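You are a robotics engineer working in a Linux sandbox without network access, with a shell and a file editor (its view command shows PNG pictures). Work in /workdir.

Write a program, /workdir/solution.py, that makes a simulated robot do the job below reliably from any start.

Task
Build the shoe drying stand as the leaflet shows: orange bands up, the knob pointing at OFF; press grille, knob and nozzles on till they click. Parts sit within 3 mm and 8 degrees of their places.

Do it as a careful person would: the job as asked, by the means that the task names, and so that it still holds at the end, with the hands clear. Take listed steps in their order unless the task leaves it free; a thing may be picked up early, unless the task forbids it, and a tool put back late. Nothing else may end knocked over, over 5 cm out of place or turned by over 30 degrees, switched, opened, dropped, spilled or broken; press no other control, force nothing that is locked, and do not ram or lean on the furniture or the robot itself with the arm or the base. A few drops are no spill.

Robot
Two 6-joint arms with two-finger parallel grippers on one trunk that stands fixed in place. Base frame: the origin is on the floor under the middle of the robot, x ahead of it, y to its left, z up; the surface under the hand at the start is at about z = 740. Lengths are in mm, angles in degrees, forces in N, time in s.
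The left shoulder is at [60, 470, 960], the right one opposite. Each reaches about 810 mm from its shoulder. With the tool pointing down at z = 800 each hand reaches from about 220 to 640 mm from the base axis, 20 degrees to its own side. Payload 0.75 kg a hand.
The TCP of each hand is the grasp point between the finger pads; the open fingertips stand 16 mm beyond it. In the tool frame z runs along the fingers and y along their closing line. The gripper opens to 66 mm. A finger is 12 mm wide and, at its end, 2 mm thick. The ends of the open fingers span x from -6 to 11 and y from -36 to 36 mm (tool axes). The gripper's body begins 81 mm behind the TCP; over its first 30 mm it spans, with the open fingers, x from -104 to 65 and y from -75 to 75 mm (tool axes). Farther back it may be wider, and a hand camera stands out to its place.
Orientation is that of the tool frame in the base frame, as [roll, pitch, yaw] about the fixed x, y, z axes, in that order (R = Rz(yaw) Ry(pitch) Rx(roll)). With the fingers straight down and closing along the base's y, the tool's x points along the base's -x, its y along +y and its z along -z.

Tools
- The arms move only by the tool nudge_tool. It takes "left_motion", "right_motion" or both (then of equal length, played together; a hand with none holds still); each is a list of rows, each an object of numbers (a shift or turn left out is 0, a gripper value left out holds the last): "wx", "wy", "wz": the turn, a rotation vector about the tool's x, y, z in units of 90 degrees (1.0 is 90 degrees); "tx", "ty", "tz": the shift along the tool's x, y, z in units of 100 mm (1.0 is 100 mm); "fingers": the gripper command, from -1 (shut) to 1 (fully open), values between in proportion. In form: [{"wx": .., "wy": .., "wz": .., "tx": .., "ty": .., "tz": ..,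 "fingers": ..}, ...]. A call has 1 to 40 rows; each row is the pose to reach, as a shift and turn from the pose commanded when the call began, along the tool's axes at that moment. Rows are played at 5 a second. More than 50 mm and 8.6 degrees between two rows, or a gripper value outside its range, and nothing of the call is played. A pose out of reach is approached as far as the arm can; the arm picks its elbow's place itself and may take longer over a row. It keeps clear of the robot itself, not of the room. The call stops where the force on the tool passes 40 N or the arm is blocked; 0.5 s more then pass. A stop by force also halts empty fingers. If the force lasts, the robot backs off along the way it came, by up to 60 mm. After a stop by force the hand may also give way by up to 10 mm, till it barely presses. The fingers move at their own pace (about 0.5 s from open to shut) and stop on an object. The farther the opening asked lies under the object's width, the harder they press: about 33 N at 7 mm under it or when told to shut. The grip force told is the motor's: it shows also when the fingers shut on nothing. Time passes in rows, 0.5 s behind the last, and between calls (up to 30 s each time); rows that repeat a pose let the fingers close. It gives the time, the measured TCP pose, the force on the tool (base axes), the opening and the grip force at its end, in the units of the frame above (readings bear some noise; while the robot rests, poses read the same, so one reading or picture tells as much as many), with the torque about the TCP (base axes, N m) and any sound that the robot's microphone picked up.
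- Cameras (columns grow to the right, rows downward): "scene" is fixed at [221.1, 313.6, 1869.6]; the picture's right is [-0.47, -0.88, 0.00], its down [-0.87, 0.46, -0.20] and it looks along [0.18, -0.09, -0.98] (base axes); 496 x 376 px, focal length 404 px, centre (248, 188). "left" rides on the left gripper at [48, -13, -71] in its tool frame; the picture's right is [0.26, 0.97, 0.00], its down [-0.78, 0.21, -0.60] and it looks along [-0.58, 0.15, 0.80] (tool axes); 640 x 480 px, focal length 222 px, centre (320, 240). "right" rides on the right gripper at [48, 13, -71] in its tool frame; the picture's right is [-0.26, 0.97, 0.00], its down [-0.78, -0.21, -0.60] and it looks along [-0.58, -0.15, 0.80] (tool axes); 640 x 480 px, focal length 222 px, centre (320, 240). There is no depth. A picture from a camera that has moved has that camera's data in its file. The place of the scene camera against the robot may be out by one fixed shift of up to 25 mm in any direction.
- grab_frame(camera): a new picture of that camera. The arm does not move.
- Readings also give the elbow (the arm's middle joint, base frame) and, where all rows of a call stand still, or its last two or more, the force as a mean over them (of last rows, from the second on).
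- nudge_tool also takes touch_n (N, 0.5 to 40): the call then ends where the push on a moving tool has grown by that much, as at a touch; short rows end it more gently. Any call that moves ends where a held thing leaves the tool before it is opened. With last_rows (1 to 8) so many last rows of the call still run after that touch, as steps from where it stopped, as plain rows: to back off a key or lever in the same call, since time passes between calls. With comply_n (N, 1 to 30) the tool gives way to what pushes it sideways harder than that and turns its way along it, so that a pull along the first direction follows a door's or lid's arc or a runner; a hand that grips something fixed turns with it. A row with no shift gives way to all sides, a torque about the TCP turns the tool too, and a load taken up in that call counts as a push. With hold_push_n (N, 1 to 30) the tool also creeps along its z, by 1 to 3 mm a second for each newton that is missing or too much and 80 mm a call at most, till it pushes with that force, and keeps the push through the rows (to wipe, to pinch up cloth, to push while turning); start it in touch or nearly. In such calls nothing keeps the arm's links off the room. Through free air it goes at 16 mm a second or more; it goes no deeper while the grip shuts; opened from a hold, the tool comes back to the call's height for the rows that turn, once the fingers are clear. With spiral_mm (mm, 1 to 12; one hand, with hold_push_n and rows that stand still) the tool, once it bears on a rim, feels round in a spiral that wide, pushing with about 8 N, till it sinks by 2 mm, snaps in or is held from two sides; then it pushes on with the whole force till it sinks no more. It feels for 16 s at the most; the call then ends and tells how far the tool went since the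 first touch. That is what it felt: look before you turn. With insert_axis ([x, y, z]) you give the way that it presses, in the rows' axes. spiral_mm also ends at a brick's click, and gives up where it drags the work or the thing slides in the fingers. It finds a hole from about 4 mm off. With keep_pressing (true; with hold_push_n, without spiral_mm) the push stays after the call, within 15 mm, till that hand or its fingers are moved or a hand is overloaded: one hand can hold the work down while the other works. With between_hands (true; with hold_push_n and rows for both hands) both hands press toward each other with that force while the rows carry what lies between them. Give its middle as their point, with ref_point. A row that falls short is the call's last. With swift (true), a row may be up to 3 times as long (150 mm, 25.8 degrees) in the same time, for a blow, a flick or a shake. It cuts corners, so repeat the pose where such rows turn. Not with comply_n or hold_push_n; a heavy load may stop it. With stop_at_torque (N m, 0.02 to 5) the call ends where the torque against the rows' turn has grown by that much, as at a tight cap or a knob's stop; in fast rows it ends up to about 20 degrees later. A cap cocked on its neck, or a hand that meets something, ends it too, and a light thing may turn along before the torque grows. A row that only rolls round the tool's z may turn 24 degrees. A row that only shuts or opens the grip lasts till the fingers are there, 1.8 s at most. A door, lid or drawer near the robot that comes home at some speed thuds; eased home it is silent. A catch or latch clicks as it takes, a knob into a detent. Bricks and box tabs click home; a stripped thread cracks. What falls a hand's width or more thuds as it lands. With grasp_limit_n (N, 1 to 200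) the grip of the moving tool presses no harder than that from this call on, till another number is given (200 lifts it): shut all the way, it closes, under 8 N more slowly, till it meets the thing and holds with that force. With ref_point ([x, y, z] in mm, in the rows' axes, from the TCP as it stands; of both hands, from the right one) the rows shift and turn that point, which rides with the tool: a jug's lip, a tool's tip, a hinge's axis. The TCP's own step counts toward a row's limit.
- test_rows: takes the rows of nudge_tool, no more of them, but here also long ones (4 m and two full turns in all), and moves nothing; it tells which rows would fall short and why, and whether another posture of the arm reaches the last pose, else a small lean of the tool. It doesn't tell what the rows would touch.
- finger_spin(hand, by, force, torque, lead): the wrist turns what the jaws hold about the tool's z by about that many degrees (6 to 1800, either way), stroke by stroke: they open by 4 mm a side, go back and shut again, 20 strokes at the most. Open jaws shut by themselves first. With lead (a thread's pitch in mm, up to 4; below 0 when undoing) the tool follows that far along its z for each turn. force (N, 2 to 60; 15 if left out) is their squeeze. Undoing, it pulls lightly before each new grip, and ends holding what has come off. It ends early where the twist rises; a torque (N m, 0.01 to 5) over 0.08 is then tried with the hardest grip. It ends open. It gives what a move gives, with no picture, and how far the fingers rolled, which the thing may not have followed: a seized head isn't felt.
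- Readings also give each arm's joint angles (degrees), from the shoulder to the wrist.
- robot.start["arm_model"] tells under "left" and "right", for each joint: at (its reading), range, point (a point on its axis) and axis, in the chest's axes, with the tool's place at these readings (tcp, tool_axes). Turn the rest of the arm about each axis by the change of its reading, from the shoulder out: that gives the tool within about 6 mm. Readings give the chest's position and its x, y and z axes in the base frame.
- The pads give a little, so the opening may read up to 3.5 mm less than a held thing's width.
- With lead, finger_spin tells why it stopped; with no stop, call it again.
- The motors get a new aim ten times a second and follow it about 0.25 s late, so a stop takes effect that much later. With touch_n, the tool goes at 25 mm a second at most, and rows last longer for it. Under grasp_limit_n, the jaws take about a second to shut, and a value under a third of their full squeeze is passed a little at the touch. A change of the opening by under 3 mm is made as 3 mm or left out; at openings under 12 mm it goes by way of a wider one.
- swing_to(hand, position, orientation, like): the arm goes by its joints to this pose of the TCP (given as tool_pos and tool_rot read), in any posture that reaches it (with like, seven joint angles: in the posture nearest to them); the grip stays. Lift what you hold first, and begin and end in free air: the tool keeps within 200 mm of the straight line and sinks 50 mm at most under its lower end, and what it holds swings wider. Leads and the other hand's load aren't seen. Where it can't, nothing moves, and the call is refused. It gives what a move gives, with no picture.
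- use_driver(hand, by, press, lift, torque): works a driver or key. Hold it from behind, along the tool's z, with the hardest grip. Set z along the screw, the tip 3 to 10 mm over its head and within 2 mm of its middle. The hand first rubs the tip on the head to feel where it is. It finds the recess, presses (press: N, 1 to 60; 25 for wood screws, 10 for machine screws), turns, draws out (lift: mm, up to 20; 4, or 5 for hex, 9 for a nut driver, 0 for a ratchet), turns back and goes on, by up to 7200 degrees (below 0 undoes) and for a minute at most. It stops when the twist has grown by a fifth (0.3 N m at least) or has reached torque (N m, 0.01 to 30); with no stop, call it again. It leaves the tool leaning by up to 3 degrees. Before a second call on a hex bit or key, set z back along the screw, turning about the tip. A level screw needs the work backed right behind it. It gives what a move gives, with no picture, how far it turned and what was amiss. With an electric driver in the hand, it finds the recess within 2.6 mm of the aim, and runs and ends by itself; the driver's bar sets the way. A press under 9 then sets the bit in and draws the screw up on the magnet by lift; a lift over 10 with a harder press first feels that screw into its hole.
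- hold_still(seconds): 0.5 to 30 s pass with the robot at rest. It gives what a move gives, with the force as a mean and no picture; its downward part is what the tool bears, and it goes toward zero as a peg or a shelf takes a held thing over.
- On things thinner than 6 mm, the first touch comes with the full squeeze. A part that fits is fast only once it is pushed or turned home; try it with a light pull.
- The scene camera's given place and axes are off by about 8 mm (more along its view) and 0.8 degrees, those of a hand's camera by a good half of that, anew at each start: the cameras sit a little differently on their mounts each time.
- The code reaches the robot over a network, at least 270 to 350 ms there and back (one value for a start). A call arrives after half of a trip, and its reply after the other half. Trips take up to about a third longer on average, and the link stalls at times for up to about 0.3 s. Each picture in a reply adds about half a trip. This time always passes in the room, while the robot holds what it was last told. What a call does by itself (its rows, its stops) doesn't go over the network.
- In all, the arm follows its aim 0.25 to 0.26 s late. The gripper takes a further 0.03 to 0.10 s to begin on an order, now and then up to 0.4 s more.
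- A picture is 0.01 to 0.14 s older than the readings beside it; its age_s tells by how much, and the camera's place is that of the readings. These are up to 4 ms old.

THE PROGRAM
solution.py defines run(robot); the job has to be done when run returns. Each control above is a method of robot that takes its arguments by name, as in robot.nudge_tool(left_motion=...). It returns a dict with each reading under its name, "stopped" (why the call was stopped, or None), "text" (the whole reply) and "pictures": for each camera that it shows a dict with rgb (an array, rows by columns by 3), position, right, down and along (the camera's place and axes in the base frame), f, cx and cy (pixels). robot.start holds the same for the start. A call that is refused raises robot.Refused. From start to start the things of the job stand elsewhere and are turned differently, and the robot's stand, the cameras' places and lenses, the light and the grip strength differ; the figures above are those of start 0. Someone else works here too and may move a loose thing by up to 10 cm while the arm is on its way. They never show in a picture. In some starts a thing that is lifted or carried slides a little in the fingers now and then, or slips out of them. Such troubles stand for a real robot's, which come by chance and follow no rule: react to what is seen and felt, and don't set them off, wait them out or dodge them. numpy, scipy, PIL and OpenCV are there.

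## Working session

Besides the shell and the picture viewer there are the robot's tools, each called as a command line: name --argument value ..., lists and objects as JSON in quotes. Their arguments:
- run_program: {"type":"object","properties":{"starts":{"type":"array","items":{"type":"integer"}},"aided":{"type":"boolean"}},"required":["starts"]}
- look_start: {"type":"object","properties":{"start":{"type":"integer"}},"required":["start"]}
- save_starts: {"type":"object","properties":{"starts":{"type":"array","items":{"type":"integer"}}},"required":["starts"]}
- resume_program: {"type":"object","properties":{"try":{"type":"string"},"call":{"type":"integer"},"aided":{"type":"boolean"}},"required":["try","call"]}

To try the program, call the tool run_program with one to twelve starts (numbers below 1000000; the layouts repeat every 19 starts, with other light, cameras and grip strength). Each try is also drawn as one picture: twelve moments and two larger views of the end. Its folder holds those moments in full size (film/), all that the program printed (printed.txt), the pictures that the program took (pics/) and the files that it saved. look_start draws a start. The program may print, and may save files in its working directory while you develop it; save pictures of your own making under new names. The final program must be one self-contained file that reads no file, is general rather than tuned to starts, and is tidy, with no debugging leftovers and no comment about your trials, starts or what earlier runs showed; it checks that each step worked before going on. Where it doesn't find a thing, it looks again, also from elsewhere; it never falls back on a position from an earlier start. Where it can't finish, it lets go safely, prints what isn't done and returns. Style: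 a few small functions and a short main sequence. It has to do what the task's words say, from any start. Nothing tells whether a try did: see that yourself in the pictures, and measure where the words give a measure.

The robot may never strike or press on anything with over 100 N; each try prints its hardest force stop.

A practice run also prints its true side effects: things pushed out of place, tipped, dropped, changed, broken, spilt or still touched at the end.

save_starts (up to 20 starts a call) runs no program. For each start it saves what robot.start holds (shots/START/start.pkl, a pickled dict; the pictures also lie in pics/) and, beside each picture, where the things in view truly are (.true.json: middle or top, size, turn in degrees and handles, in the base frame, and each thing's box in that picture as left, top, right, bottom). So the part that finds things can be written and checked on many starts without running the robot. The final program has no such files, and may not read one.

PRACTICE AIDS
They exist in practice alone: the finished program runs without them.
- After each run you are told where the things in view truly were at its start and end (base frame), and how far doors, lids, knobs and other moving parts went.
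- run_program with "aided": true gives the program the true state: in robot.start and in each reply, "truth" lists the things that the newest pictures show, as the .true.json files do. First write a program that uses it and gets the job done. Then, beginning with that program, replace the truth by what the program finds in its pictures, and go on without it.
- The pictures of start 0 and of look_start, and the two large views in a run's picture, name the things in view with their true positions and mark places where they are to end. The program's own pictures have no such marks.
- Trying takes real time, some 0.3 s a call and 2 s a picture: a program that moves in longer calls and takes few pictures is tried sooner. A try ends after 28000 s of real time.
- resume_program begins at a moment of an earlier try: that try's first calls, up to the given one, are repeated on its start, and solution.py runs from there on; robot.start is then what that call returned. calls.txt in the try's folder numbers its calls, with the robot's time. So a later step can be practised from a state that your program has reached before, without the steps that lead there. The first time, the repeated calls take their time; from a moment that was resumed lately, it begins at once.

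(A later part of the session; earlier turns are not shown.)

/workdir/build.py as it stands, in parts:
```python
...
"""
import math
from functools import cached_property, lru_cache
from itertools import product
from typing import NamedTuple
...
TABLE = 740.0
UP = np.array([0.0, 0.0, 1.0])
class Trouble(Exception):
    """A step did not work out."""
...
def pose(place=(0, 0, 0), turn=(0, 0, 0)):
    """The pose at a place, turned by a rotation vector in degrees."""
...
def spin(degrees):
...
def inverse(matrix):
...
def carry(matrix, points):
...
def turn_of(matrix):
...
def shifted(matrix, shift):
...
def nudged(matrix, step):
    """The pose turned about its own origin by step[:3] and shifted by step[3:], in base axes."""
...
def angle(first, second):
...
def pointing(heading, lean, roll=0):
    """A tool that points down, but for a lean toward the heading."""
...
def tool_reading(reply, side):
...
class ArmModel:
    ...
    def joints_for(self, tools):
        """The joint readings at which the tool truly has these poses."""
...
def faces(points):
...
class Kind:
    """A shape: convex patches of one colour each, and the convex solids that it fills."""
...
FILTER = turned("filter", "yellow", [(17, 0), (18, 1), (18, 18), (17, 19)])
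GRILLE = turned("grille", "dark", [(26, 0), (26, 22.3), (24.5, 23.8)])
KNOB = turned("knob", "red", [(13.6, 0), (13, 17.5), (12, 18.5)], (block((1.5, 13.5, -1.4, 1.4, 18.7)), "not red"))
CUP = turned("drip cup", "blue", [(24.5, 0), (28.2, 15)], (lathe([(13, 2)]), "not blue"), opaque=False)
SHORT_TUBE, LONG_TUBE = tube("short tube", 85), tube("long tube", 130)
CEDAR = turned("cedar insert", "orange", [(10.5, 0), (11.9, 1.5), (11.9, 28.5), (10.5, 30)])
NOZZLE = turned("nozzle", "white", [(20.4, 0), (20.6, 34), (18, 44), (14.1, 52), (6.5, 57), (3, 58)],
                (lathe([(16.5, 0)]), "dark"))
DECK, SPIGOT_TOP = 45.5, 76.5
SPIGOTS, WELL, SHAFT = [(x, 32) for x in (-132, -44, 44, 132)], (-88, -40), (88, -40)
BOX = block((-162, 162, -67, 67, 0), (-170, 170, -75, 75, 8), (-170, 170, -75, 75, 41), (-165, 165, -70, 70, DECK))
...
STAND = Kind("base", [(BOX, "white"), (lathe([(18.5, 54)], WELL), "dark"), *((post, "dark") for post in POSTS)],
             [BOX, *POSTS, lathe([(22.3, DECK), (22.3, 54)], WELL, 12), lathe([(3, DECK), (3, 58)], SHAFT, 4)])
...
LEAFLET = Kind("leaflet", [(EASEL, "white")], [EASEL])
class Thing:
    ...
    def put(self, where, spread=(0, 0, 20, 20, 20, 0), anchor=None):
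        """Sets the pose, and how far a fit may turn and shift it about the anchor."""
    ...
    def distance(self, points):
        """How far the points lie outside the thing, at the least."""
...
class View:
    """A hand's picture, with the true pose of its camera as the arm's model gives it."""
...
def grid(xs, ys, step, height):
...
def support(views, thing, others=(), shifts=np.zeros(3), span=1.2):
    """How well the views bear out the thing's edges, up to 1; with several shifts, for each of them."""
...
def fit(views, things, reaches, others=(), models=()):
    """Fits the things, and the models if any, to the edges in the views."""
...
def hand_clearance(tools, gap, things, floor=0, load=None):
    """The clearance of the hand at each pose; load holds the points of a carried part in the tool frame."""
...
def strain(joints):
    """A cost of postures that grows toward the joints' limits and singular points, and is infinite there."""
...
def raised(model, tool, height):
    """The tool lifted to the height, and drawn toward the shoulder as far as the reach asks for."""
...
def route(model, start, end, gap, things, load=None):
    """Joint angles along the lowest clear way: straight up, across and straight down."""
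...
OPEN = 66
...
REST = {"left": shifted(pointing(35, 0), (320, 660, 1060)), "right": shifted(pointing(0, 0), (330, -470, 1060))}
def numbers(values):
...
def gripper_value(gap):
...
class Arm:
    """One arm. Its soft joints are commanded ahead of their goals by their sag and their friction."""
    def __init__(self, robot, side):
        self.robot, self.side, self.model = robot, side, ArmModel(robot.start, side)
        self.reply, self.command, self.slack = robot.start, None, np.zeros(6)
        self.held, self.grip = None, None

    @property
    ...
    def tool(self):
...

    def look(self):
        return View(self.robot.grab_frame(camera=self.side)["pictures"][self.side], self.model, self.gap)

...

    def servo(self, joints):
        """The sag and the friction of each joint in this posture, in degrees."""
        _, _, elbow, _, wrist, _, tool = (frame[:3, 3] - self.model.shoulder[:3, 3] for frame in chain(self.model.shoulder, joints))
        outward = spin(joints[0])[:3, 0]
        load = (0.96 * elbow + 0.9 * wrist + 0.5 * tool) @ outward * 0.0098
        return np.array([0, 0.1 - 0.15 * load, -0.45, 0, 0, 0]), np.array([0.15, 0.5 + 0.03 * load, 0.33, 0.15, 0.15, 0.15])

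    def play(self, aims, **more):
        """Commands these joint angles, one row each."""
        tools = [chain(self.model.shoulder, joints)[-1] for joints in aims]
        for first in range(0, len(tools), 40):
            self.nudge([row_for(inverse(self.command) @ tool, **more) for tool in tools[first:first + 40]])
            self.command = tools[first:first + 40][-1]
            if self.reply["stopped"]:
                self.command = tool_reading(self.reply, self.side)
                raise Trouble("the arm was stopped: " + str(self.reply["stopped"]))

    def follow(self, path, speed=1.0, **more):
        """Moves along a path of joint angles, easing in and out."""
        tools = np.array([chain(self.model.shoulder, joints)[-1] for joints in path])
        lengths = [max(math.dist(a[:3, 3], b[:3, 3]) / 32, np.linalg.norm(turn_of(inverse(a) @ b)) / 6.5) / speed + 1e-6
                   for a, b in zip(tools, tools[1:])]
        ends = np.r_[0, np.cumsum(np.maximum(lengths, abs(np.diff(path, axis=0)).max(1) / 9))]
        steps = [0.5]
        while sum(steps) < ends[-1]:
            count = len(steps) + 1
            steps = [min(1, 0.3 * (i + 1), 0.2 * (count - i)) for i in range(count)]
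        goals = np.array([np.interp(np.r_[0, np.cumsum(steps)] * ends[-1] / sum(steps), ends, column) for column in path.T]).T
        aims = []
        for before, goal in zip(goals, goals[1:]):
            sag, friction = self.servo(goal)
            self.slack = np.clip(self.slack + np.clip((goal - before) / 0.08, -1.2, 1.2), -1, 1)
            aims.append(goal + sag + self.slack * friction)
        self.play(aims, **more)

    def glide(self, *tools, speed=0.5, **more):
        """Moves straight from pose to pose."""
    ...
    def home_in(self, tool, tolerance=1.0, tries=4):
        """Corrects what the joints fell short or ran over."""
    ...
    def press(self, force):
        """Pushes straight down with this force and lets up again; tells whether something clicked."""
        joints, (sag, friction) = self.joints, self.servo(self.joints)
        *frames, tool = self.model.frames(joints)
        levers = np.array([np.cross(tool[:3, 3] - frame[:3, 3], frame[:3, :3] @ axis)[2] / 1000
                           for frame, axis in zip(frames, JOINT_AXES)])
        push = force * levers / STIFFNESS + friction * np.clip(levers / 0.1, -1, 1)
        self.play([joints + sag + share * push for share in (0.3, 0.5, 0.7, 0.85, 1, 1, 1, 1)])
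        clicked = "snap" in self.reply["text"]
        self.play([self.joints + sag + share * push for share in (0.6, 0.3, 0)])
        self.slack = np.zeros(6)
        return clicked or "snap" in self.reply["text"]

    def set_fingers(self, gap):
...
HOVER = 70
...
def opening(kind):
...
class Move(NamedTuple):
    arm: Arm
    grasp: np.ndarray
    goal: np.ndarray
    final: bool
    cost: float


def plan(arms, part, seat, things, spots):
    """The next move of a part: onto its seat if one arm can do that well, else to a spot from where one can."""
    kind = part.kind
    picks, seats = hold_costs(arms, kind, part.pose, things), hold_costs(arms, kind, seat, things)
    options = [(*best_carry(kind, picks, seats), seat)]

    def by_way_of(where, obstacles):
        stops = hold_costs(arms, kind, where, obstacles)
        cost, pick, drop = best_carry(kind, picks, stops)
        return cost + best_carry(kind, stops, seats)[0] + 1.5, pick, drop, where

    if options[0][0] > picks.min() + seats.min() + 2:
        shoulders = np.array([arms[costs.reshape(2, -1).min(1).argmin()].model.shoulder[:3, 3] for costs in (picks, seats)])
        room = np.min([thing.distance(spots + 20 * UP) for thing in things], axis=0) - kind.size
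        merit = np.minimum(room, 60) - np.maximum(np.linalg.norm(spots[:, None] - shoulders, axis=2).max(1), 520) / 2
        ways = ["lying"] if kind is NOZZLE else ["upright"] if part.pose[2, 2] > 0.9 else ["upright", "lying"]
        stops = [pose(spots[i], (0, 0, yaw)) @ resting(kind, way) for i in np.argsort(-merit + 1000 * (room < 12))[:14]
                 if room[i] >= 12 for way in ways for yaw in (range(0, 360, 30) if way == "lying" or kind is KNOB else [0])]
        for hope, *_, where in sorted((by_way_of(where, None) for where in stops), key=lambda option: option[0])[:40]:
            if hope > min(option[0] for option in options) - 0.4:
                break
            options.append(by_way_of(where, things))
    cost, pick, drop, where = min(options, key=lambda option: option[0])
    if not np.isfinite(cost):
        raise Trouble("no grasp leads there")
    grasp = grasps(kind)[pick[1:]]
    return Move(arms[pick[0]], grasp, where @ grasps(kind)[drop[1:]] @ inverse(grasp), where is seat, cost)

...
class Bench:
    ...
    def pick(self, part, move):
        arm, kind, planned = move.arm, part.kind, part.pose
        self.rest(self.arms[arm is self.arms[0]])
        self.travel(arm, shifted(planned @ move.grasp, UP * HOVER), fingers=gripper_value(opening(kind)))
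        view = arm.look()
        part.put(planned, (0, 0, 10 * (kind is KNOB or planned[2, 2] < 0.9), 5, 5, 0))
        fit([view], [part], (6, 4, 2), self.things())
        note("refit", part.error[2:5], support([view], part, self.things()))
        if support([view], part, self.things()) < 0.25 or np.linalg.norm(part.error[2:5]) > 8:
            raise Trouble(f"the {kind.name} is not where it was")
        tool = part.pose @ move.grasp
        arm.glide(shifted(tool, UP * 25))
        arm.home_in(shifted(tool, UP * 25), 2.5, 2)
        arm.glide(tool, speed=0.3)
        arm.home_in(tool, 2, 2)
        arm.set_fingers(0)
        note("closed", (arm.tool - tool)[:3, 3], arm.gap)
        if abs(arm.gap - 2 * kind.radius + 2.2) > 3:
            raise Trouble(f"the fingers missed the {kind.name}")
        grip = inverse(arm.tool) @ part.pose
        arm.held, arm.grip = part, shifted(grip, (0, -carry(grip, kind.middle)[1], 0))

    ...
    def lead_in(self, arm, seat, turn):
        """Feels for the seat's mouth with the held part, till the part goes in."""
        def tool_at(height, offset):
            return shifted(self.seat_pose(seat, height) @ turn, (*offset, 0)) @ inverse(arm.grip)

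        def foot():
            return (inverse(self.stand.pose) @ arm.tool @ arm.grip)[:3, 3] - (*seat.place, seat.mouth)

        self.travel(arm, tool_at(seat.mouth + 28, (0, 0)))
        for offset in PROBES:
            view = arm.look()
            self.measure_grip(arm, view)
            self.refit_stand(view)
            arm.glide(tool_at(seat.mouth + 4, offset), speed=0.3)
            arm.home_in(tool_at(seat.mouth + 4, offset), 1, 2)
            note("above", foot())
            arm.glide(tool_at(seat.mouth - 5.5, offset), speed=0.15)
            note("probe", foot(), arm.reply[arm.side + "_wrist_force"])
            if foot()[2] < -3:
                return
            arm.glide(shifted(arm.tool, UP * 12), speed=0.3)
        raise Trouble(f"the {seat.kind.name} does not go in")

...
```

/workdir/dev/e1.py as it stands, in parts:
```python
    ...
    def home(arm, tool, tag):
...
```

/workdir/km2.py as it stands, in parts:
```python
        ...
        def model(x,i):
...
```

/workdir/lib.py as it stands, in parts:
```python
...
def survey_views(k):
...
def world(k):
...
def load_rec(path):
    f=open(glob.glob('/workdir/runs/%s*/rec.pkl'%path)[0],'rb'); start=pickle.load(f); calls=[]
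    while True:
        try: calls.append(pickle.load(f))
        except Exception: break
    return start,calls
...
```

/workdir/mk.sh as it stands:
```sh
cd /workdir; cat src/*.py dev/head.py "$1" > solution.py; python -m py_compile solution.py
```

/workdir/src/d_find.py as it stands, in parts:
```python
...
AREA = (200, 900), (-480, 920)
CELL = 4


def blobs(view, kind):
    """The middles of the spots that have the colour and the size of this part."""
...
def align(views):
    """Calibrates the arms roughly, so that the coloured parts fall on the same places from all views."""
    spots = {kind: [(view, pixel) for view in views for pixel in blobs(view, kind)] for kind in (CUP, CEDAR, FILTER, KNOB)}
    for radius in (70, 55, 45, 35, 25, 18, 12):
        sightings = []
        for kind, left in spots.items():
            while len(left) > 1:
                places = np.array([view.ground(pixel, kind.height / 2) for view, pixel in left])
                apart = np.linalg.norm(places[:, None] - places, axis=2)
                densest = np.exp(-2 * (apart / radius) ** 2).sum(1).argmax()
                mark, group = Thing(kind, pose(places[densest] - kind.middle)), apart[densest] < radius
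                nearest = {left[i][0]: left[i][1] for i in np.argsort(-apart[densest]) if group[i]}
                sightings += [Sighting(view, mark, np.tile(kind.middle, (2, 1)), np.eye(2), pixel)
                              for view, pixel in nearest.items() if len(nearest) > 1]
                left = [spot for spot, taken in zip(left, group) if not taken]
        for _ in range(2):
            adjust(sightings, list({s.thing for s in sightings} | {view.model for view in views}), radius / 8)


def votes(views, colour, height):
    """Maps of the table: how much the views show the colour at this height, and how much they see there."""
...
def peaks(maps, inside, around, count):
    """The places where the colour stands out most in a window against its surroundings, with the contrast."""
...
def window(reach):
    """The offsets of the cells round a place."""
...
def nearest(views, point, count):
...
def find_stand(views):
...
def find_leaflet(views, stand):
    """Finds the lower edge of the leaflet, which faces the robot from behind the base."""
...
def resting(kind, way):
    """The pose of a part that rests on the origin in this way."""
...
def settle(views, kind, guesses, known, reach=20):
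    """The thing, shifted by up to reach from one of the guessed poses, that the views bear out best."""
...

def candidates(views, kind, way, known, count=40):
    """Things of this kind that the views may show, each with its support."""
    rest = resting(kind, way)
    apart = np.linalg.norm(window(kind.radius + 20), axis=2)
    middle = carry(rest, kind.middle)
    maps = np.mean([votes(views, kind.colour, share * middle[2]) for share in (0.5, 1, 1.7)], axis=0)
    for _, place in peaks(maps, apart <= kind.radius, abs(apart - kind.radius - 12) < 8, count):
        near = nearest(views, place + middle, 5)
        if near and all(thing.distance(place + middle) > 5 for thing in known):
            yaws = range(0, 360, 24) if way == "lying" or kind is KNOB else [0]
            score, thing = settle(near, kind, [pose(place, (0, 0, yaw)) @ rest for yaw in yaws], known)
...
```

```bash
cd /workdir && python - <<'E'
s=open('src/a_arm.py').read()
s=s.replace('import math\n','import math\nfrom contextlib import suppress\n')
open('src/a_arm.py','w').write(s)

s=open('src/d_find.py').read()
a=s.index('def candidates(')
s=s[:a]+'''def candidates(views, kind, way, known, floor=0, count=40):
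    """Parts of this kind that the views may show on the table, or on a higher floor, each with its support."""
    rest = shifted(resting(kind, way), UP * floor)
    apart, middle = np.linalg.norm(window(kind.radius + 20), axis=2), carry(rest, kind.middle)
    maps = np.mean([votes(views, kind.colour, floor + share * (middle[2] - floor)) for share in (0.5, 1, 1.7)], axis=0)
    for _, place in peaks(maps, apart <= kind.radius, abs(apart - kind.radius - 12) < 8, count):
        near = nearest(views, place + middle, 5)
        borne = floor == 0 or any(thing.distance(place + UP * (floor - 10)) < 0 for thing in known)
        if near and borne and all(thing.distance(place + middle) > 5 for thing in known):
            yaws = range(0, 360, 24) if way == "lying" or kind is KNOB else [0]
            yield settle(near, kind, [pose(place, (0, 0, yaw)) @ rest for yaw in yaws], known)


def choose_best(found, count, known):
    """Up to count of the candidates that are well borne out and have room beside the known things."""
    chosen = []
    for score, part in sorted(found, key=lambda pair: -pair[0]):
        room = min(thing.distance(part.middle) for thing in known + chosen)
        if score > FOUND and len(chosen) < count and room > 0.8 * min(part.kind.radius, part.kind.height / 2):
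            chosen.append(part)
    return chosen


def calibrate(views):
    """Calibrates the arms on the base and on the coloured parts, and gives the base."""
    align(views)
    marks = [find_stand(views)]
    for kind, count in COLOURED.items():
        marks += choose_best(candidates(views, kind, "upright", marks, count=count + 3), count, marks)
    fit(views, marks, (8, 6, 4, 3, 2, 2), marks, list({view.model for view in views}))
    return marks[0]
'''
s=s.replace('CELL = 4\n','CELL = 4\nFOUND = 0.38  # the least support of a part that counts as found\nCOLOURED = {CUP: 4, CEDAR: 4, FILTER: 1, KNOB: 1}\n')
s=s.replace('for kind in (CUP, CEDAR, FILTER, KNOB)}','for kind in COLOURED}')
open('src/d_find.py','w').write(s)

s=open('src/f_hand.py').read()
s=s.replace('''        self.held, self.grip = None, None
''','''        self.held, self.grip, self.snaps, self.stopped = None, None, 0, False
''')
a=s.index('    def look(self)'); b=s.index('    def servo(self')
s=s[:a]+'''    def call(self, control, **arguments):
        try:
            reply = control(**arguments)
        except self.robot.Refused as refusal:
            raise Trouble(f"the robot refused: {refusal}")
        self.snaps += "snap" in reply["text"]
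        return reply

    def look(self):
        return View(self.call(self.robot.grab_frame, camera=self.side)["pictures"][self.side], self.model, self.gap)

    def nudge(self, rows):
        self.reply = self.call(self.robot.nudge_tool, **{self.side + "_motion": rows})
        if self.reply["stopped"]:
            self.command, self.stopped = tool_reading(self.reply, self.side), True
            raise Trouble(f"the {self.side} arm was stopped: {self.reply['stopped']}")

    def swing(self, tool):
        """Goes by the joints to a pose as the readings give it, so that the command is known; for free air only."""
        turn = Rotation.from_matrix(tool[:3, :3]).as_euler("xyz", degrees=True)
        self.reply = self.call(self.robot.swing_to, hand=self.side, position=numbers(tool[:3, 3]), orientation=numbers(turn))
        self.command, self.slack, self.stopped = tool, np.zeros(6), False

'''+s[b:]
s=s.replace('''            if self.reply["stopped"]:
                self.command = tool_reading(self.reply, self.side)
                raise Trouble("the arm was stopped: " + str(self.reply["stopped"]))

    def follow''','''
    def follow''')
s=s.replace('"""Pushes straight down with this force and lets up again; tells whether something clicked."""','"""Pushes straight down with this force and lets up again."""')
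s=s.replace('''        clicked = "snap" in self.reply["text"]
''','').replace('''        return clicked or "snap" in self.reply["text"]
''','')
s=s.replace('''    def call(self, control''','''    def pinches(self, kind):
        return abs(self.gap + 2.2 - 2 * kind.radius) < 3.5

    def call(self, control''')
open('src/f_hand.py','w').write(s)

s=open('src/g_plan.py').read()
s=s.replace('''    if not np.isfinite(cost):
        raise Trouble("no grasp leads there")
''','')
s=s.replace('Move(arms[pick[0]], grasp,','Move(arms[pick[0]], part, grasp,').replace('    arm: Arm\n','    arm: Arm\n    part: Thing\n')
open('src/g_plan.py','w').write(s)
E
cat > src/h_bench.py <<'E'

# ---------------------------------------------------------------- the table

class Seat(NamedTuple):
    """A part's place on the base: the height of its foot where it first meets the rim, and when it is home."""
    kind: Kind
    place: tuple
    mouth: float
    home: float


TUBES, TUBE_FOOT = (SHORT_TUBE, SHORT_TUBE, LONG_TUBE, LONG_TUBE), DECK + 4
TUBE_TOPS = [(place, TUBE_FOOT + kind.height) for place, kind in zip(SPIGOTS, TUBES)]
SEATS = [Seat(FILTER, WELL, 54, DECK), Seat(GRILLE, WELL, 54, DECK), Seat(KNOB, SHAFT, 58, DECK + 1),
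         *(Seat(CUP, place, SPIGOT_TOP, DECK) for place in SPIGOTS),
         *(Seat(kind, place, SPIGOT_TOP, TUBE_FOOT) for place, kind in zip(SPIGOTS, TUBES)),
         *(Seat(CEDAR, place, top, top - 14.5) for place, top in TUBE_TOPS),
         *(Seat(NOZZLE, place, top, top - 17.5) for place, top in TUBE_TOPS)]
OFF = -90  # the way from the shaft to the word OFF, in the base's own frame
PLAINEST_FIRST = (*COLOURED, LONG_TUBE, NOZZLE, SHORT_TUBE, GRILLE)
# Where each hand looks from: x, y, z, heading, lean and roll.
OUTLOOKS = {"left": ((330, 700, 990, 20, 0, 0), (520, 640, 980, 10, 15, -75), (400, 480, 970, 0, -10, 60),
                     (540, 400, 980, -10, 10, -140), (300, 330, 990, -60, 15, -20), (440, 230, 950, 10, 20, 10),
                     (540, 130, 970, -35, 30, 140), (380, 60, 990, -50, 0, -50), (480, 300, 950, -70, 20, 30)),
            "right": ((300, -290, 990, 20, 0, 0), (520, -230, 980, 25, 15, 70), (400, -90, 970, 45, -10, -70),
                      (530, -70, 980, 40, 25, -140), (290, 30, 990, 65, 15, 70), (440, 80, 970, 55, 35, 10),
                      (490, -20, 950, 20, 30, -30), (380, 20, 970, 80, 20, 150), (450, -150, 950, 70, 20, 30))}


class Table:
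    """What is known of the things on the table."""

    def __init__(self, views):
        self.stand = calibrate(views)
        self.leaflet, self.loose, self.seated = find_leaflet(views, self.stand), [], {}
        for kind in PLAINEST_FIRST:
            self.search(views, kind, ["lying" if kind is NOZZLE else "upright"], [0])
        rim = faces(np.array([thing.middle[:2] for thing in self.things(self.leaflet)]))
        spots = grid((300, 640), (-330, 700), 30, 0).reshape(-1, 3)
        self.spots = spots[(spots[:, :2] @ rim[:, :2].T + rim[:, 2]).max(1) < 25]

    def things(self, *but):
        return [thing for thing in (self.stand, self.leaflet, *self.loose, *self.seated.values()) if thing not in but]

    def parts(self, kind):
        return [part for part in self.loose if part.kind is kind]

    def open_seats(self, kind):
        return [seat for seat in SEATS if seat.kind is kind and seat not in self.seated]

    def missing(self, kind):
        return len(self.open_seats(kind)) - len(self.parts(kind))

    def seat_pose(self, seat, lift=0):
        return self.stand.pose @ pose((*seat.place, seat.home + lift), (0, 0, OFF))

    def off_seat(self, part, seat):
        """How far a part is from sitting home: aside and up in mm, and turned in degrees."""
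        local = inverse(self.seat_pose(seat)) @ part.pose
        x, y, z = carry(local, part.kind.middle) - part.kind.middle
        return math.hypot(x, y), z, np.linalg.norm(turn_of(local)) if part.kind is KNOB else angle(local[:3, 2], UP)

    def on_seat(self, part, seat):
        aside, up, turn = self.off_seat(part, seat)
        return aside < 5 and up < seat.mouth - seat.home - 3 and turn < 15

    def search(self, views, kind, ways, floors):
        if self.missing(kind):
            known = self.things()
            found = [(score - 0.05 * ways.index(way), part) for way in ways for floor in floors
                     for score, part in candidates(views, kind, way, known, floor)]
            self.loose += choose_best(found, self.missing(kind), known)
            note("search", kind.name, [round(s, 2) for s, _ in sorted(found, key=lambda p: -p[0])[:6]], self.missing(kind))

    def find_on_seat(self, views, seat):
        """Counts a part as there if the views show it on this seat, whether it is home or not."""
        parts = [Thing(seat.kind, self.seat_pose(seat, lift)) for lift in np.arange(0, seat.mouth - seat.home + 3, 4)]
        for part in parts:
            part.put(part.pose, (2, 2, 5, 2, 2, 2))
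            fit(views, [part], (4, 3, 2), self.things())
        scores = [support(views, part, self.things()) - 0.01 * i for i, part in enumerate(parts)]
        note("on seat", np.array(scores), np.array(self.off_seat(parts[np.argmax(scores)], seat)))
        if max(scores) > FOUND:
            self.loose.append(parts[np.argmax(scores)])

    def refit_stand(self, views, reaches=(6, 4, 2)):
        """Fits the base, with all that sits on it, to the views."""
        parts = [part for part in (self.stand, *self.seated.values()) if part.kind is not NOZZLE]
        patches = [(carry(inverse(self.stand.pose) @ part.pose, points), colour) for part in parts for points, colour in part.kind.patches]
        whole = Thing(Kind("stand", patches, [BOX]), self.stand.pose)
        whole.put(whole.pose, np.multiply((0, 0, 1, 3, 3, 0), reaches[0] / 6))
        fit(views, [whole], reaches, self.things())
        self.stand.put(whole.pose)
        for seat, part in self.seated.items():
            part.put(self.seat_pose(seat))
        note("stand", whole.error[2:5], support(views, whole, self.things()))

    def take_stock(self, views, seat):
        """Keeps the loose parts that are still where they were, and searches for the others."""
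        self.refit_stand(views, (15, 10, 6, 4, 2))
        self.loose = [part for part in self.loose if support(nearest(views, part.middle, 5), part, self.things()) > FOUND - 0.1]
        if self.missing(seat.kind) and not any(self.on_seat(part, seat) for part in self.parts(seat.kind)):
            self.find_on_seat(nearest(views, self.seat_pose(seat)[:3, 3], 6), seat)
        for kind in PLAINEST_FIRST:
            self.search(views, kind, ["upright", "lying", "upside down"], [0, DECK])
E
cat > src/i_work.py <<'E'

# ---------------------------------------------------------------- the work

# How a part is led in: its tilt, and how far it starts toward the side that is tilted down.
HOOKS = {FILTER: (8, -3), GRILLE: (10, 3.5), KNOB: (18, 5), CUP: (10, 3), SHORT_TUBE: (10, 3), LONG_TUBE: (10, 3),
         CEDAR: (10, -3), NOZZLE: (12, 3.5)}
ASIDES = (0, 0, 1.2, -1.2, 0, 2.2, -2.2, 0.6, -0.6, 3.2, -3.2, 1.6, -1.6, 0)
# The parts that click, and how far over home they begin to resist.
SNUG = {GRILLE: 1.5, KNOB: 1, NOZZLE: 6}


class Builder:
    """What the arms do on the table."""

    def __init__(self, robot):
        self.arms, self.table, self.rounds, self.origin = [Arm(robot, side) for side in REST], None, 0, None
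        self.pushes_due = {seat: 3 * (seat.kind in SNUG) for seat in SEATS}

    def obstacles(self, arm):
        return self.table.things(arm.held) if self.table else []

    def travel(self, arm, tool, **more):
        load = carry(arm.grip, arm.held.kind.corners) if arm.held else None
        arm.follow(route(arm.model, arm.tool, tool, arm.gap if arm.held else OPEN, self.obstacles(arm), load), **more)

    def rest(self, arm):
        if math.dist(arm.tool[:3, 3], REST[arm.side][:3, 3]) > 80:
            self.travel(arm, REST[arm.side])

    def look_around(self):
        """Takes pictures of the whole table, from other places in each round."""
        views, aside = [], carry(spin(140 * self.rounds), np.array([35 * (self.rounds > 0), 0, 0]))
        self.rounds += 1
        for arm, other in (self.arms, self.arms[::-1]):
            self.rest(other)
            for *place, heading, lean, roll in OUTLOOKS[arm.side]:
                tools = np.array([shifted(pointing(heading, lean, roll), place + aside + UP * lift) for lift in range(0, 160, 20)])
                with suppress(Trouble):
                    self.travel(arm, tools[np.argmax(hand_clearance(tools, OPEN, self.obstacles(arm)) > 30)], fingers=1.0)
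                    views.append(arm.look())
        return views

    def survey(self):
        for arm in self.arms[::-1]:
            arm.swing(REST[arm.side])
        self.table = Table(self.look_around())

    def choose(self, seat):
        """The part for a seat: one that is on it already, else the one that leaves the shortest ways."""
        table = self.table
        if table.missing(seat.kind):
            table.take_stock(self.look_around(), seat)
        parts = table.parts(seat.kind)
        if not parts:
            raise Trouble(f"no {seat.kind.name} is in sight")
        ways = [[math.dist(table.seat_pose(other)[:2, 3], part.middle[:2]) ** 2 for part in parts] for other in table.open_seats(seat.kind)]
        return next((part for part in parts if table.on_seat(part, seat)), parts[linear_sum_assignment(ways)[1][0]])

    def next_move(self, part, seat):
        table = self.table
        move = plan(self.arms, part, table.seat_pose(seat, 8), table.things(part), table.spots)
        note("=====", part.kind.name, move.arm.side, move.final, move.cost, angle(-(part.pose @ move.grasp)[:3, 2], UP), angle(-(move.goal @ move.grasp)[:3, 2], UP))
        if not np.isfinite(move.cost):
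            raise Trouble(f"no grasp of the {part.kind.name} leads to its place")
        return move

    def lose(self, part, why):
        self.table.loose.remove(part)
        raise Trouble(f"the {part.kind.name} {why}")

    def pick(self, move):
        arm, part, kind = move.arm, move.part, move.part.kind
        self.rest(self.arms[arm is self.arms[0]])
        self.travel(arm, shifted(part.pose @ move.grasp, UP * HOVER), fingers=gripper_value(opening(kind)))
        for height in (25, 0):
            view, turns = arm.look(), kind is KNOB or abs(part.pose[2, 2]) < 0.9
            part.put(part.pose, (0, 0, 10 * turns, 5, 5, 0))
            fit([view], [part], (6, 4, 2), self.table.things())
            note("refit", part.error[2:5], support([view], part, self.table.things()))
            if support([view], part, self.table.things()) < 0.2 or np.linalg.norm(part.error[2:5]) > 10:
                self.lose(part, "is not where it was")
            arm.glide(shifted(part.pose @ move.grasp, UP * height), speed=0.3 + height / 100)
            arm.home_in(shifted(part.pose @ move.grasp, UP * height), 2.2, 2)
        miss = (arm.tool - part.pose @ move.grasp)[:3, 3]
        arm.set_fingers(0)
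        note("closed", miss, arm.gap)
        if not arm.pinches(kind):
            self.lose(part, "was missed by the fingers")
        grip = inverse(arm.tool) @ part.pose
        arm.held, arm.grip, self.origin = part, shifted(grip, (0, -carry(grip, kind.middle)[1], 0)), part.pose

    def measure_grip(self, arm):
        """Finds how the part sits between the fingers, also if it has slid; gives the picture."""
        view, part, things = arm.look(), arm.held, self.obstacles(arm)
        if not arm.pinches(part.kind):
            raise Trouble(f"the {part.kind.name} has slipped")
        best = -1, arm.grip
        for slide, pivot in product((0, -6, 6), (0, -12, 12, -25, 25)):
            part.put(shifted(arm.tool @ pose(turn=(0, pivot, 0)) @ arm.grip, UP * slide),
                     (1.5, 5, 1.5 + 3 * (part.kind is KNOB), 3, 1.5, 3), arm.tool)
            fit([view], [part], (10, 7, 5, 3, 2), things)
            score = support([view], part, things) - 0.06 * bool(slide or pivot)
            best = max(best, (score, inverse(arm.tool) @ part.pose), key=lambda pair: pair[0])
            if score > 0.55:
                break
        change = best[1] @ inverse(arm.grip)
        note("in hand", turn_of(change), change[:3, 3], best[0], slide, pivot)
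        arm.grip = best[1]
        return view

    def let_go(self, arm):
        """Opens the fingers round the part, rises and gives a picture of it."""
        kind, arm.held = arm.held.kind, None
        arm.set_fingers(opening(kind))
        self.travel(arm, shifted(arm.tool, UP * HOVER))
        return arm.look()

    def put_down(self, arm, where):
        part = arm.held
        self.travel(arm, shifted(where @ inverse(arm.grip), UP * 30))
        self.measure_grip(arm)
        arm.glide(shifted(where @ inverse(arm.grip), -UP), speed=0.25)
        part.put(shifted(where, (arm.tool @ arm.grip - where)[:3, 3] * (1, 1, 0)))
        view = self.let_go(arm)
        fit([view], [part], (8, 5, 3, 2), self.table.things())
        note("rests", part.error[2:5], support([view], part, self.table.things()))

    def hook_pose(self, arm, seat, turn, way, height, share=1.0, back=1.0, aside=0.0):
        """The tool's pose that holds the part at a height over the mouth, with shares of its hook's tilt and start."""
        (tilt, start), across = HOOKS[seat.kind], np.cross(UP, way)
        foot = self.table.seat_pose(seat, seat.mouth - seat.home + height) @ turn
        return nudged(foot, np.r_[share * tilt * across, back * start * way + aside * across]) @ inverse(arm.grip)

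    def tilt_way(self, arm, seat, turn):
        """The way to tilt the part: toward the shoulder, along which the arm is stiff, if there is room for that."""
        inward, swings = (arm.model.shoulder - self.table.seat_pose(seat))[:3, 3] * (1, 1, 0), np.arange(-180, 180, 20)
        ways = [carry(spin(swing), inward / np.linalg.norm(inward)) for swing in swings]
        tools = np.array([self.hook_pose(arm, seat, turn, way, -3) for way in ways])
        room = hand_clearance(tools, arm.gap, self.obstacles(arm))
        costs = np.minimum(strain(arm.model.joints_for(tools)), 50) + np.maximum(6 - room, 0) + 4 * np.sin(np.radians(swings)) ** 2
        note("tilt", swings[costs.argmin()], costs.min(), room[costs.argmin()])
        return ways[costs.argmin()]

    def lead_in(self, arm, seat, turn):
        """Hooks the tilted part over the rim of its seat and rights it, each time a little aside, till it is in."""
        def foot():
            d = (arm.tool @ arm.grip - self.table.seat_pose(seat, seat.mouth - seat.home))[:3, 3]
            return np.array([d @ way, d @ np.cross(UP, way), d[2]]).round(1)

        way = self.tilt_way(arm, seat, turn)
        at = partial(self.hook_pose, arm, seat, turn, way)
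        for aside in ASIDES:
            self.travel(arm, at(26))
            self.table.refit_stand([self.measure_grip(arm)])
            arm.glide(at(7, aside=aside), speed=0.3)
            a = foot()
            arm.glide(at(-1, aside=aside), at(-3.5, 1, -0.1, aside), speed=0.1)
            b = foot()
            arm.glide(at(-5, 0.5, -0.1, aside), at(-7, 0, 0, aside), speed=0.2)
            note("HOOK", seat.kind.name, aside, a, b, foot(), "IN" if foot()[2] < -3.2 else "FAIL")
            if (arm.tool @ arm.grip)[2, 3] < TABLE + seat.mouth - 3.2:
                return
            arm.glide(shifted(arm.tool, UP * 14), speed=0.4)
        raise Trouble(f"the {seat.kind.name} does not go in")

    def push_home(self, arm, seat):
        def proud():
            return (arm.tool @ arm.grip)[2, 3] - TABLE - seat.home

        snaps = arm.snaps
        arm.glide(shifted(arm.tool, -UP * max(proud() - SNUG.get(seat.kind, 0), 0)), speed=0.2)
        note("down", proud())
        for force in (16, 22, 27, 32, 32) if seat.kind in SNUG else (5, 10, 16):
            arm.press(force)
            note("pressed", force, arm.snaps > snaps, proud())
            if arm.snaps > snaps if seat.kind in SNUG else proud() < 2:
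                return

    def put_on(self, part, seat):
        """Brings a part to its seat, by way of other spots if need be, presses it home and looks at it."""
        for _ in range(6):
            move = self.next_move(part, seat)
            self.pick(move)
            if move.final:
                break
            self.put_down(move.arm, move.goal)
        else:
            raise Trouble(f"the {part.kind.name} cannot be brought to its place")
        arm, snaps = move.arm, move.arm.snaps
        if not self.table.on_seat(part, seat):
            self.lead_in(arm, seat, inverse(self.table.seat_pose(seat, 8)) @ move.goal)
        self.origin = None
        with suppress(Trouble):
            self.push_home(arm, seat)
        self.pushes_due[seat] = 0 if arm.snaps > snaps else max(self.pushes_due[seat] - 1, 0)
        part.put(arm.tool @ arm.grip)
        view = self.let_go(arm)
        self.table.loose.remove(part)
        self.table.find_on_seat([view], seat)

    def free_hands(self):
        """After trouble: puts back what is still held, opens the hands and draws them up."""
        for arm in self.arms:
            if arm.held and arm.pinches(arm.held.kind) and self.origin is not None:
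                with suppress(Trouble):
                    arm.glide(shifted(arm.tool, UP * 30))
                    self.put_down(arm, self.origin)
            if arm.held:
                self.table.loose.remove(arm.held)
                arm.held = None
            with suppress(Trouble):
                arm.set_fingers(max(arm.gap + 16, 50))
                arm.glide(raised(arm.model, arm.tool, min(arm.tool[2, 3] + 90, 1060)))
                if arm.stopped:
                    arm.swing(tool_reading(arm.reply, arm.side))

    def mount(self, seat):
        """Goes on till a part is seen home on the seat."""
        table = self.table
        for _ in range(8):
            try:
                part = self.choose(seat)
                aside, up, turn = table.off_seat(part, seat)
                if aside < 3.5 and up < 2.8 and turn < 7 and not self.pushes_due[seat]:
                    table.loose.remove(part)
                    table.seated[seat] = Thing(seat.kind, table.seat_pose(seat))
                    return
                self.put_on(part, seat)
                if any(arm.stopped for arm in self.arms):
                    self.free_hands()
            except Trouble as trouble:
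                note("TROUBLE", trouble)
                print(f"Trying again: {trouble}.")
                self.free_hands()
        raise Trouble(f"a {seat.kind.name} could not be fitted")


def run(robot):
    builder, done = Builder(robot), 0
    try:
        builder.survey()
        for seat in SEATS:
            builder.mount(seat)
            done += 1
        print("The stand is built.")
    except Trouble as trouble:
        print(f"Stopped: {trouble}. Not fitted: {', '.join(seat.kind.name for seat in SEATS[done:])}.")
    for arm in builder.arms:
        with suppress(Trouble):
            builder.rest(arm)
E
sed -i 's/from functools import cached_property, lru_cache/from functools import cached_property, lru_cache, partial/' src/a_arm.py
cat > dev/head.py <<'E'

import pickle, glob, time
np.set_printoptions(linewidth=200, suppress=True, precision=2)
ALLK={k.name:k for k in (CUP,CEDAR,FILTER,KNOB,GRILLE,SHORT_TUBE,LONG_TUBE,NOZZLE,STAND,LEAFLET)}
class Recorder:
    def __init__(self, robot):
        self.robot, self.start, self.Refused, self.n = robot, robot.start, robot.Refused, 0; self.t = 0
        self.f = open('rec.pkl', 'wb'); pickle.dump(robot.start, self.f)
    def __getattr__(self, name):
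        def call(**kw):
            r = getattr(self.robot, name)(**kw); self.n += 1; self.t = r.get('t') or self.t
            x = ' | '.join(l for l in r['text'].split('\n') if not l.startswith(('left', 'right', 'chest', 't:')))
            if x and name != 'grab_frame': note('   >>', x[:300])
            pickle.dump((name, kw, r), self.f); self.f.flush()
            return r
        return call
REC = [None]; LOG = [None]
def note(*a):
    r = REC[0]
    if LOG[0] is None: LOG[0] = open('log.txt', 'w')
    print(*((r.n, 't%.0f' % r.t) if r else ()), *(('%.2f' % x) if isinstance(x, float) else x for x in a), flush=True, file=LOG[0])
main = run
E
cat > dev/full.py <<'E'
def run(robot):
    REC[0] = Recorder(robot); main(REC[0])
E
bash mk.sh dev/full.py; cat >> lib.py <<'E'
import build as _b
_b.note=note=lambda *a: None
E
cat > t17.py <<'E'
from lib import *
for k in map(int,sys.argv[1:]):
    rigs,V=survey_views(k); t0=time.time(); tb=Table(V); arms,T=world(k); st=[t for t in T if t.kind is STAND][0]
    M=st.pose@inverse(tb.stand.pose)
    errs=[min((math.dist(carry(M,p.middle),t.middle),angle(M[:3,:3]@p.pose[:3,2],t.pose[:3,2]),p.kind.name) for t in T if t.kind is p.kind) for p in tb.loose]
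    print(k,len(tb.loose),'worst %.1f %.0f %s'%max(errs),'ang %.1f'%max(e[1] for e in errs),'leaflet',(carry(M,tb.leaflet.middle)-[t for t in T if t.kind is LEAFLET][0].middle).round(),'%.0fs'%(time.time()-t0),flush=True)
E
(python t17.py 0 1 2 3 4 5 6 7 8 9 > o1.txt 2>&1 & sleep 1; python t17.py 10 11 12 13 14 15 16 17 18 > o2.txt 2>&1; wait); cat o1.txt o2.txt; df -h /workdir | tail -1; du -sh runs/013_start0
```

```text
0 19 worst 2.5 0 nozzle ang 0.2 leaflet [ 1.  1. -0.] 27s
1 19 worst 3.8 0 drip cup ang 0.9 leaflet [-3. -1. -0.] 24s
2 19 worst 4.1 0 long tube ang 1.7 leaflet [ 1.  7. -0.] 24s
3 19 worst 1.2 1 nozzle ang 0.7 leaflet [-1. -4. -0.] 25s
4 19 worst 3.1 10 nozzle ang 9.9 leaflet [-2. -4. -0.] 25s
5 19 worst 3.1 0 long tube ang 2.6 leaflet [  1. -13.   0.] 25s
6 19 worst 4.0 0 cedar insert ang 1.4 leaflet [ 1.  3. -0.] 24s
7 19 worst 1.3 0 nozzle ang 0.2 leaflet [-2. -1. -0.] 22s
8 19 worst 1.2 0 cedar insert ang 1.7 leaflet [-1.  1. -0.] 22s
9 19 worst 1.0 0 short tube ang 2.1 leaflet [-3. -9. -0.] 21s
10 19 worst 1.0 0 cedar insert ang 1.0 leaflet [ 0. -3. -0.] 24s
11 19 worst 3.4 0 drip cup ang 0.8 leaflet [ 1. -1. -0.] 25s
12 19 worst 3.5 0 drip cup ang 5.1 leaflet [-0. -2. -0.] 24s
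13 19 worst 1.3 0 nozzle ang 0.4 leaflet [ 1. 31. -0.] 25s
14 19 worst 2.0 0 drip cup ang 1.0 leaflet [-1. -3. -0.] 23s
15 19 worst 1.6 1 nozzle ang 2.5 leaflet [-3. -8. -0.] 26s
16 19 worst 2.1 0 drip cup ang 1.1 leaflet [ 0.  1. -0.] 23s
17 19 worst 1.5 2 nozzle ang 5.4 leaflet [-3.  4. -0.] 22s
18 19 worst 2.7 1 nozzle ang 0.9 leaflet [-0.  2. -0.] 21s
/dev/vda        252G  2.9G   79G   4% /
85M	runs/013_start0
```

```bash
cd /workdir
cat > rep.py <<'E'
import sys,glob,re
# compact report of runs: rep.py 014
for d in sorted(glob.glob('/workdir/runs/%s*'%sys.argv[1])):
    L=open(d+'/log.txt').read().split('\n'); out=''; 
    for l in L:
        w=l.split()
        if len(w)<3: continue
        if w[2]=='=====': 
            i=w.index('left') if 'left' in w else w.index('right'); out+=' %s%s%s'%(w[3][:3],w[i][0].upper(),'' if w[i+1]=='True' else '>')
        elif w[2]=='HOOK': out+='+' if w[-1]=='IN' else 'x'
        elif w[2]=='pressed': out+='!' if w[4]=='True' else '.'
        elif w[2]=='TROUBLE': out+=' [%s: %s]'%(w[0],' '.join(w[3:])[:70])
        elif w[2]=='>>' and 'snap' not in l: out+=' {%s: %s}'%(w[0],' '.join(w[3:])[:60])
        elif w[2]=='search' and int(w[0])>60: out+=' S'
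    print(d.split('/')[-1],L[-2].split()[1],out,'||',open(d+'/printed.txt').read().strip().split('\n')[-1][:150])
E
```

```text
(no output)
```

run_program --starts '[0,1]'

```text
start 0: the program ran to its end; ended at 1741 s after 863 calls; force stops 0; side effects: none; picture: runs/014_start0/film.png
truly, at the start (base frame, mm): drying stand base middle [464.0, 271.0, 778.0], turned -91.0 degrees; drip cup middle [362.0, 513.0, 747.0], turned -163.0 degrees; short air tube middle [328.0, 55.0, 782.0], turned -122.0 degrees; cedar insert middle [317.0, 586.0, 755.0], turned -146.0 degrees; drip cup middle [264.0, -45.0, 747.0], turned 151.0 degrees; short air tube middle [461.0, 715.0, 782.0], turned -129.0 degrees; cedar insert middle [577.0, 652.0, 755.0], turned -171.0 degrees; drip cup middle [266.0, 684.0, 747.0], turned -121.0 degrees; long air tube middle [427.0, -91.0, 805.0], turned 32.0 degrees; cedar insert middle [331.0, 346.0, 755.0], turned 2.0 degrees; drip cup middle [274.0, -132.0, 747.0], turned 106.0 degrees; long air tube middle [297.0, 418.0, 805.0], turned -107.0 degrees; cedar insert middle [608.0, -75.0, 755.0], turned 172.0 degrees; air filter middle [600.0, 80.0, 749.0], turned -178.0 degrees; air nozzle middle [342.0, 739.0, 761.0], turned 91.0 degrees; air nozzle middle [481.0, 612.0, 761.0], turned 152.0 degrees
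truly, at the end (base frame, mm): drying stand base middle [464.0, 271.0, 778.0], turned -91.0 degrees; drip cup middle [497.0, 314.0, 793.0], turned 86.0 degrees; short air tube middle [328.0, 55.0, 782.0], turned -122.0 degrees; cedar insert middle [317.0, 586.0, 755.0], turned -146.0 degrees; drip cup middle [495.0, 226.0, 793.0], turned 45.0 degrees; short air tube middle [461.0, 715.0, 782.0], turned -129.0 degrees; cedar insert middle [577.0, 652.0, 755.0], turned -171.0 degrees; drip cup middle [499.0, 401.0, 793.0], turned 88.0 degrees; long air tube middle [427.0, -91.0, 805.0], turned 32.0 degrees; cedar insert middle [331.0, 346.0, 755.0], turned 2.0 degrees; drip cup middle [274.0, -132.0, 747.0], turned 106.0 degrees; long air tube middle [297.0, 418.0, 805.0], turned -107.0 degrees; cedar insert middle [608.0, -75.0, 755.0], turned 172.0 degrees; air filter middle [427.0, 359.0, 795.0], turned 142.0 degrees; air nozzle middle [342.0, 739.0, 761.0], turned 91.0 degrees; air nozzle middle [481.0, 612.0, 761.0], turned 152.0 degrees
Trying again: the filter does not go in.
Trying again: the knob does not go in.
Trying again: the knob does not go in.
Trying again: the knob does not go in.
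Trying again: the knob does not go in.
Trying again: the knob is not where it was.
Trying again: the drip cup was missed by the fingers.
Trying again: the robot refused: row 1 steps farther than a row can; nothing moved.
Trying again: the robot refused: row 1 steps farther than a row can; nothing moved.
Trying again: the robot refused: row 1 steps farther than a row can; nothing moved.
Trying again: the robot refused: row 1 steps farther than a row can; nothing moved.
Trying again: the robot refused: row 1 steps farther than a row can; nothing moved.
Trying again: the robot refused: row 1 steps farther than a row can; nothing moved.
Trying again: the robot refused: row 1 steps farther than a row can; nothing moved.
Stopped: a drip cup could not be fitted. Not fitted: drip cup, short tube, short tube, long tube, long tube, cedar insert, cedar insert, cedar insert, cedar insert, nozzle, nozzle, nozzle, nozzle.

start 1: the program ran to its end; ended at 1039 s after 443 calls; force stops 0; side effects: none; picture: runs/014_start1/film.png
truly, at the start (base frame, mm): drying stand base middle [525.0, 140.0, 778.0], turned -89.0 degrees; drip cup middle [334.0, 626.0, 747.0], turned -149.0 degrees; short air tube middle [674.0, 64.0, 782.0], turned 48.0 degrees; cedar insert middle [406.0, 352.0, 755.0], turned 61.0 degrees; drip cup middle [559.0, -155.0, 747.0], turned -91.0 degrees; short air tube middle [550.0, 355.0, 782.0], turned 125.0 degrees; cedar insert middle [407.0, 106.0, 755.0], turned -161.0 degrees; drip cup middle [327.0, 236.0, 747.0], turned -109.0 degrees; long air tube middle [294.0, -112.0, 805.0], turned 98.0 degrees; cedar insert middle [336.0, 3.0, 755.0], turned -63.0 degrees; drip cup middle [327.0, -185.0, 747.0], turned 28.0 degrees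; long air tube middle [552.0, 443.0, 805.0], turned -166.0 degrees; cedar insert middle [497.0, -237.0, 755.0], turned 123.0 degrees; air filter middle [300.0, 79.0, 749.0], turned 102.0 degrees; air nozzle middle [468.0, 421.0, 761.0], turned -148.0 degrees; air nozzle middle [536.0, 516.0, 761.0], turned -131.0 degrees
truly, at the end (base frame, mm): drying stand base middle [525.0, 140.0, 778.0], turned -89.0 degrees; drip cup middle [554.0, 273.0, 793.0], turned 176.0 degrees; short air tube middle [555.0, 184.0, 832.0], turned 134.0 degrees; cedar insert middle [553.0, 273.0, 874.0], turned 177.0 degrees; drip cup middle [557.0, 97.0, 793.0], turned -129.0 degrees; short air tube middle [554.0, 273.0, 832.0], turned -77.0 degrees; cedar insert middle [556.0, 183.0, 874.0], turned -150.0 degrees; drip cup middle [555.0, 185.0, 793.0], turned 116.0 degrees; long air tube middle [560.0, 9.0, 855.0], turned 87.0 degrees; cedar insert middle [336.0, 3.0, 755.0], turned -63.0 degrees; drip cup middle [560.0, 8.0, 793.0], turned -61.0 degrees; long air tube middle [558.0, 97.0, 855.0], turned -117.0 degrees; cedar insert middle [497.0, -237.0, 755.0], turned 123.0 degrees; air nozzle middle [468.0, 421.0, 761.0], turned -148.0 degrees; air nozzle middle [536.0, 516.0, 761.0], turned -131.0 degrees; air nozzle middle [617.0, -254.0, 761.0], turned -109.0 degrees
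Trying again: the grille is not where it was.
Trying again: the robot refused: row 1 steps farther than a row can; nothing moved.
Trying again: the robot refused: row 1 steps farther than a row can; nothing moved.
Trying again: the robot refused: row 1 steps farther than a row can; nothing moved.
Trying again: the robot refused: row 1 steps farther than a row can; nothing moved.
Trying again: the robot refused: row 1 steps farther than a row can; nothing moved.
Trying again: the robot refused: row 1 steps farther than a row can; nothing moved.
Trying again: the robot refused: row 1 steps farther than a row can; nothing moved.
Trying again: the robot refused: row 1 steps farther than a row can; nothing moved.
Stopped: a cedar insert could not be fitted. Not fitted: cedar insert, cedar insert, nozzle, nozzle, nozzle, nozzle.
```

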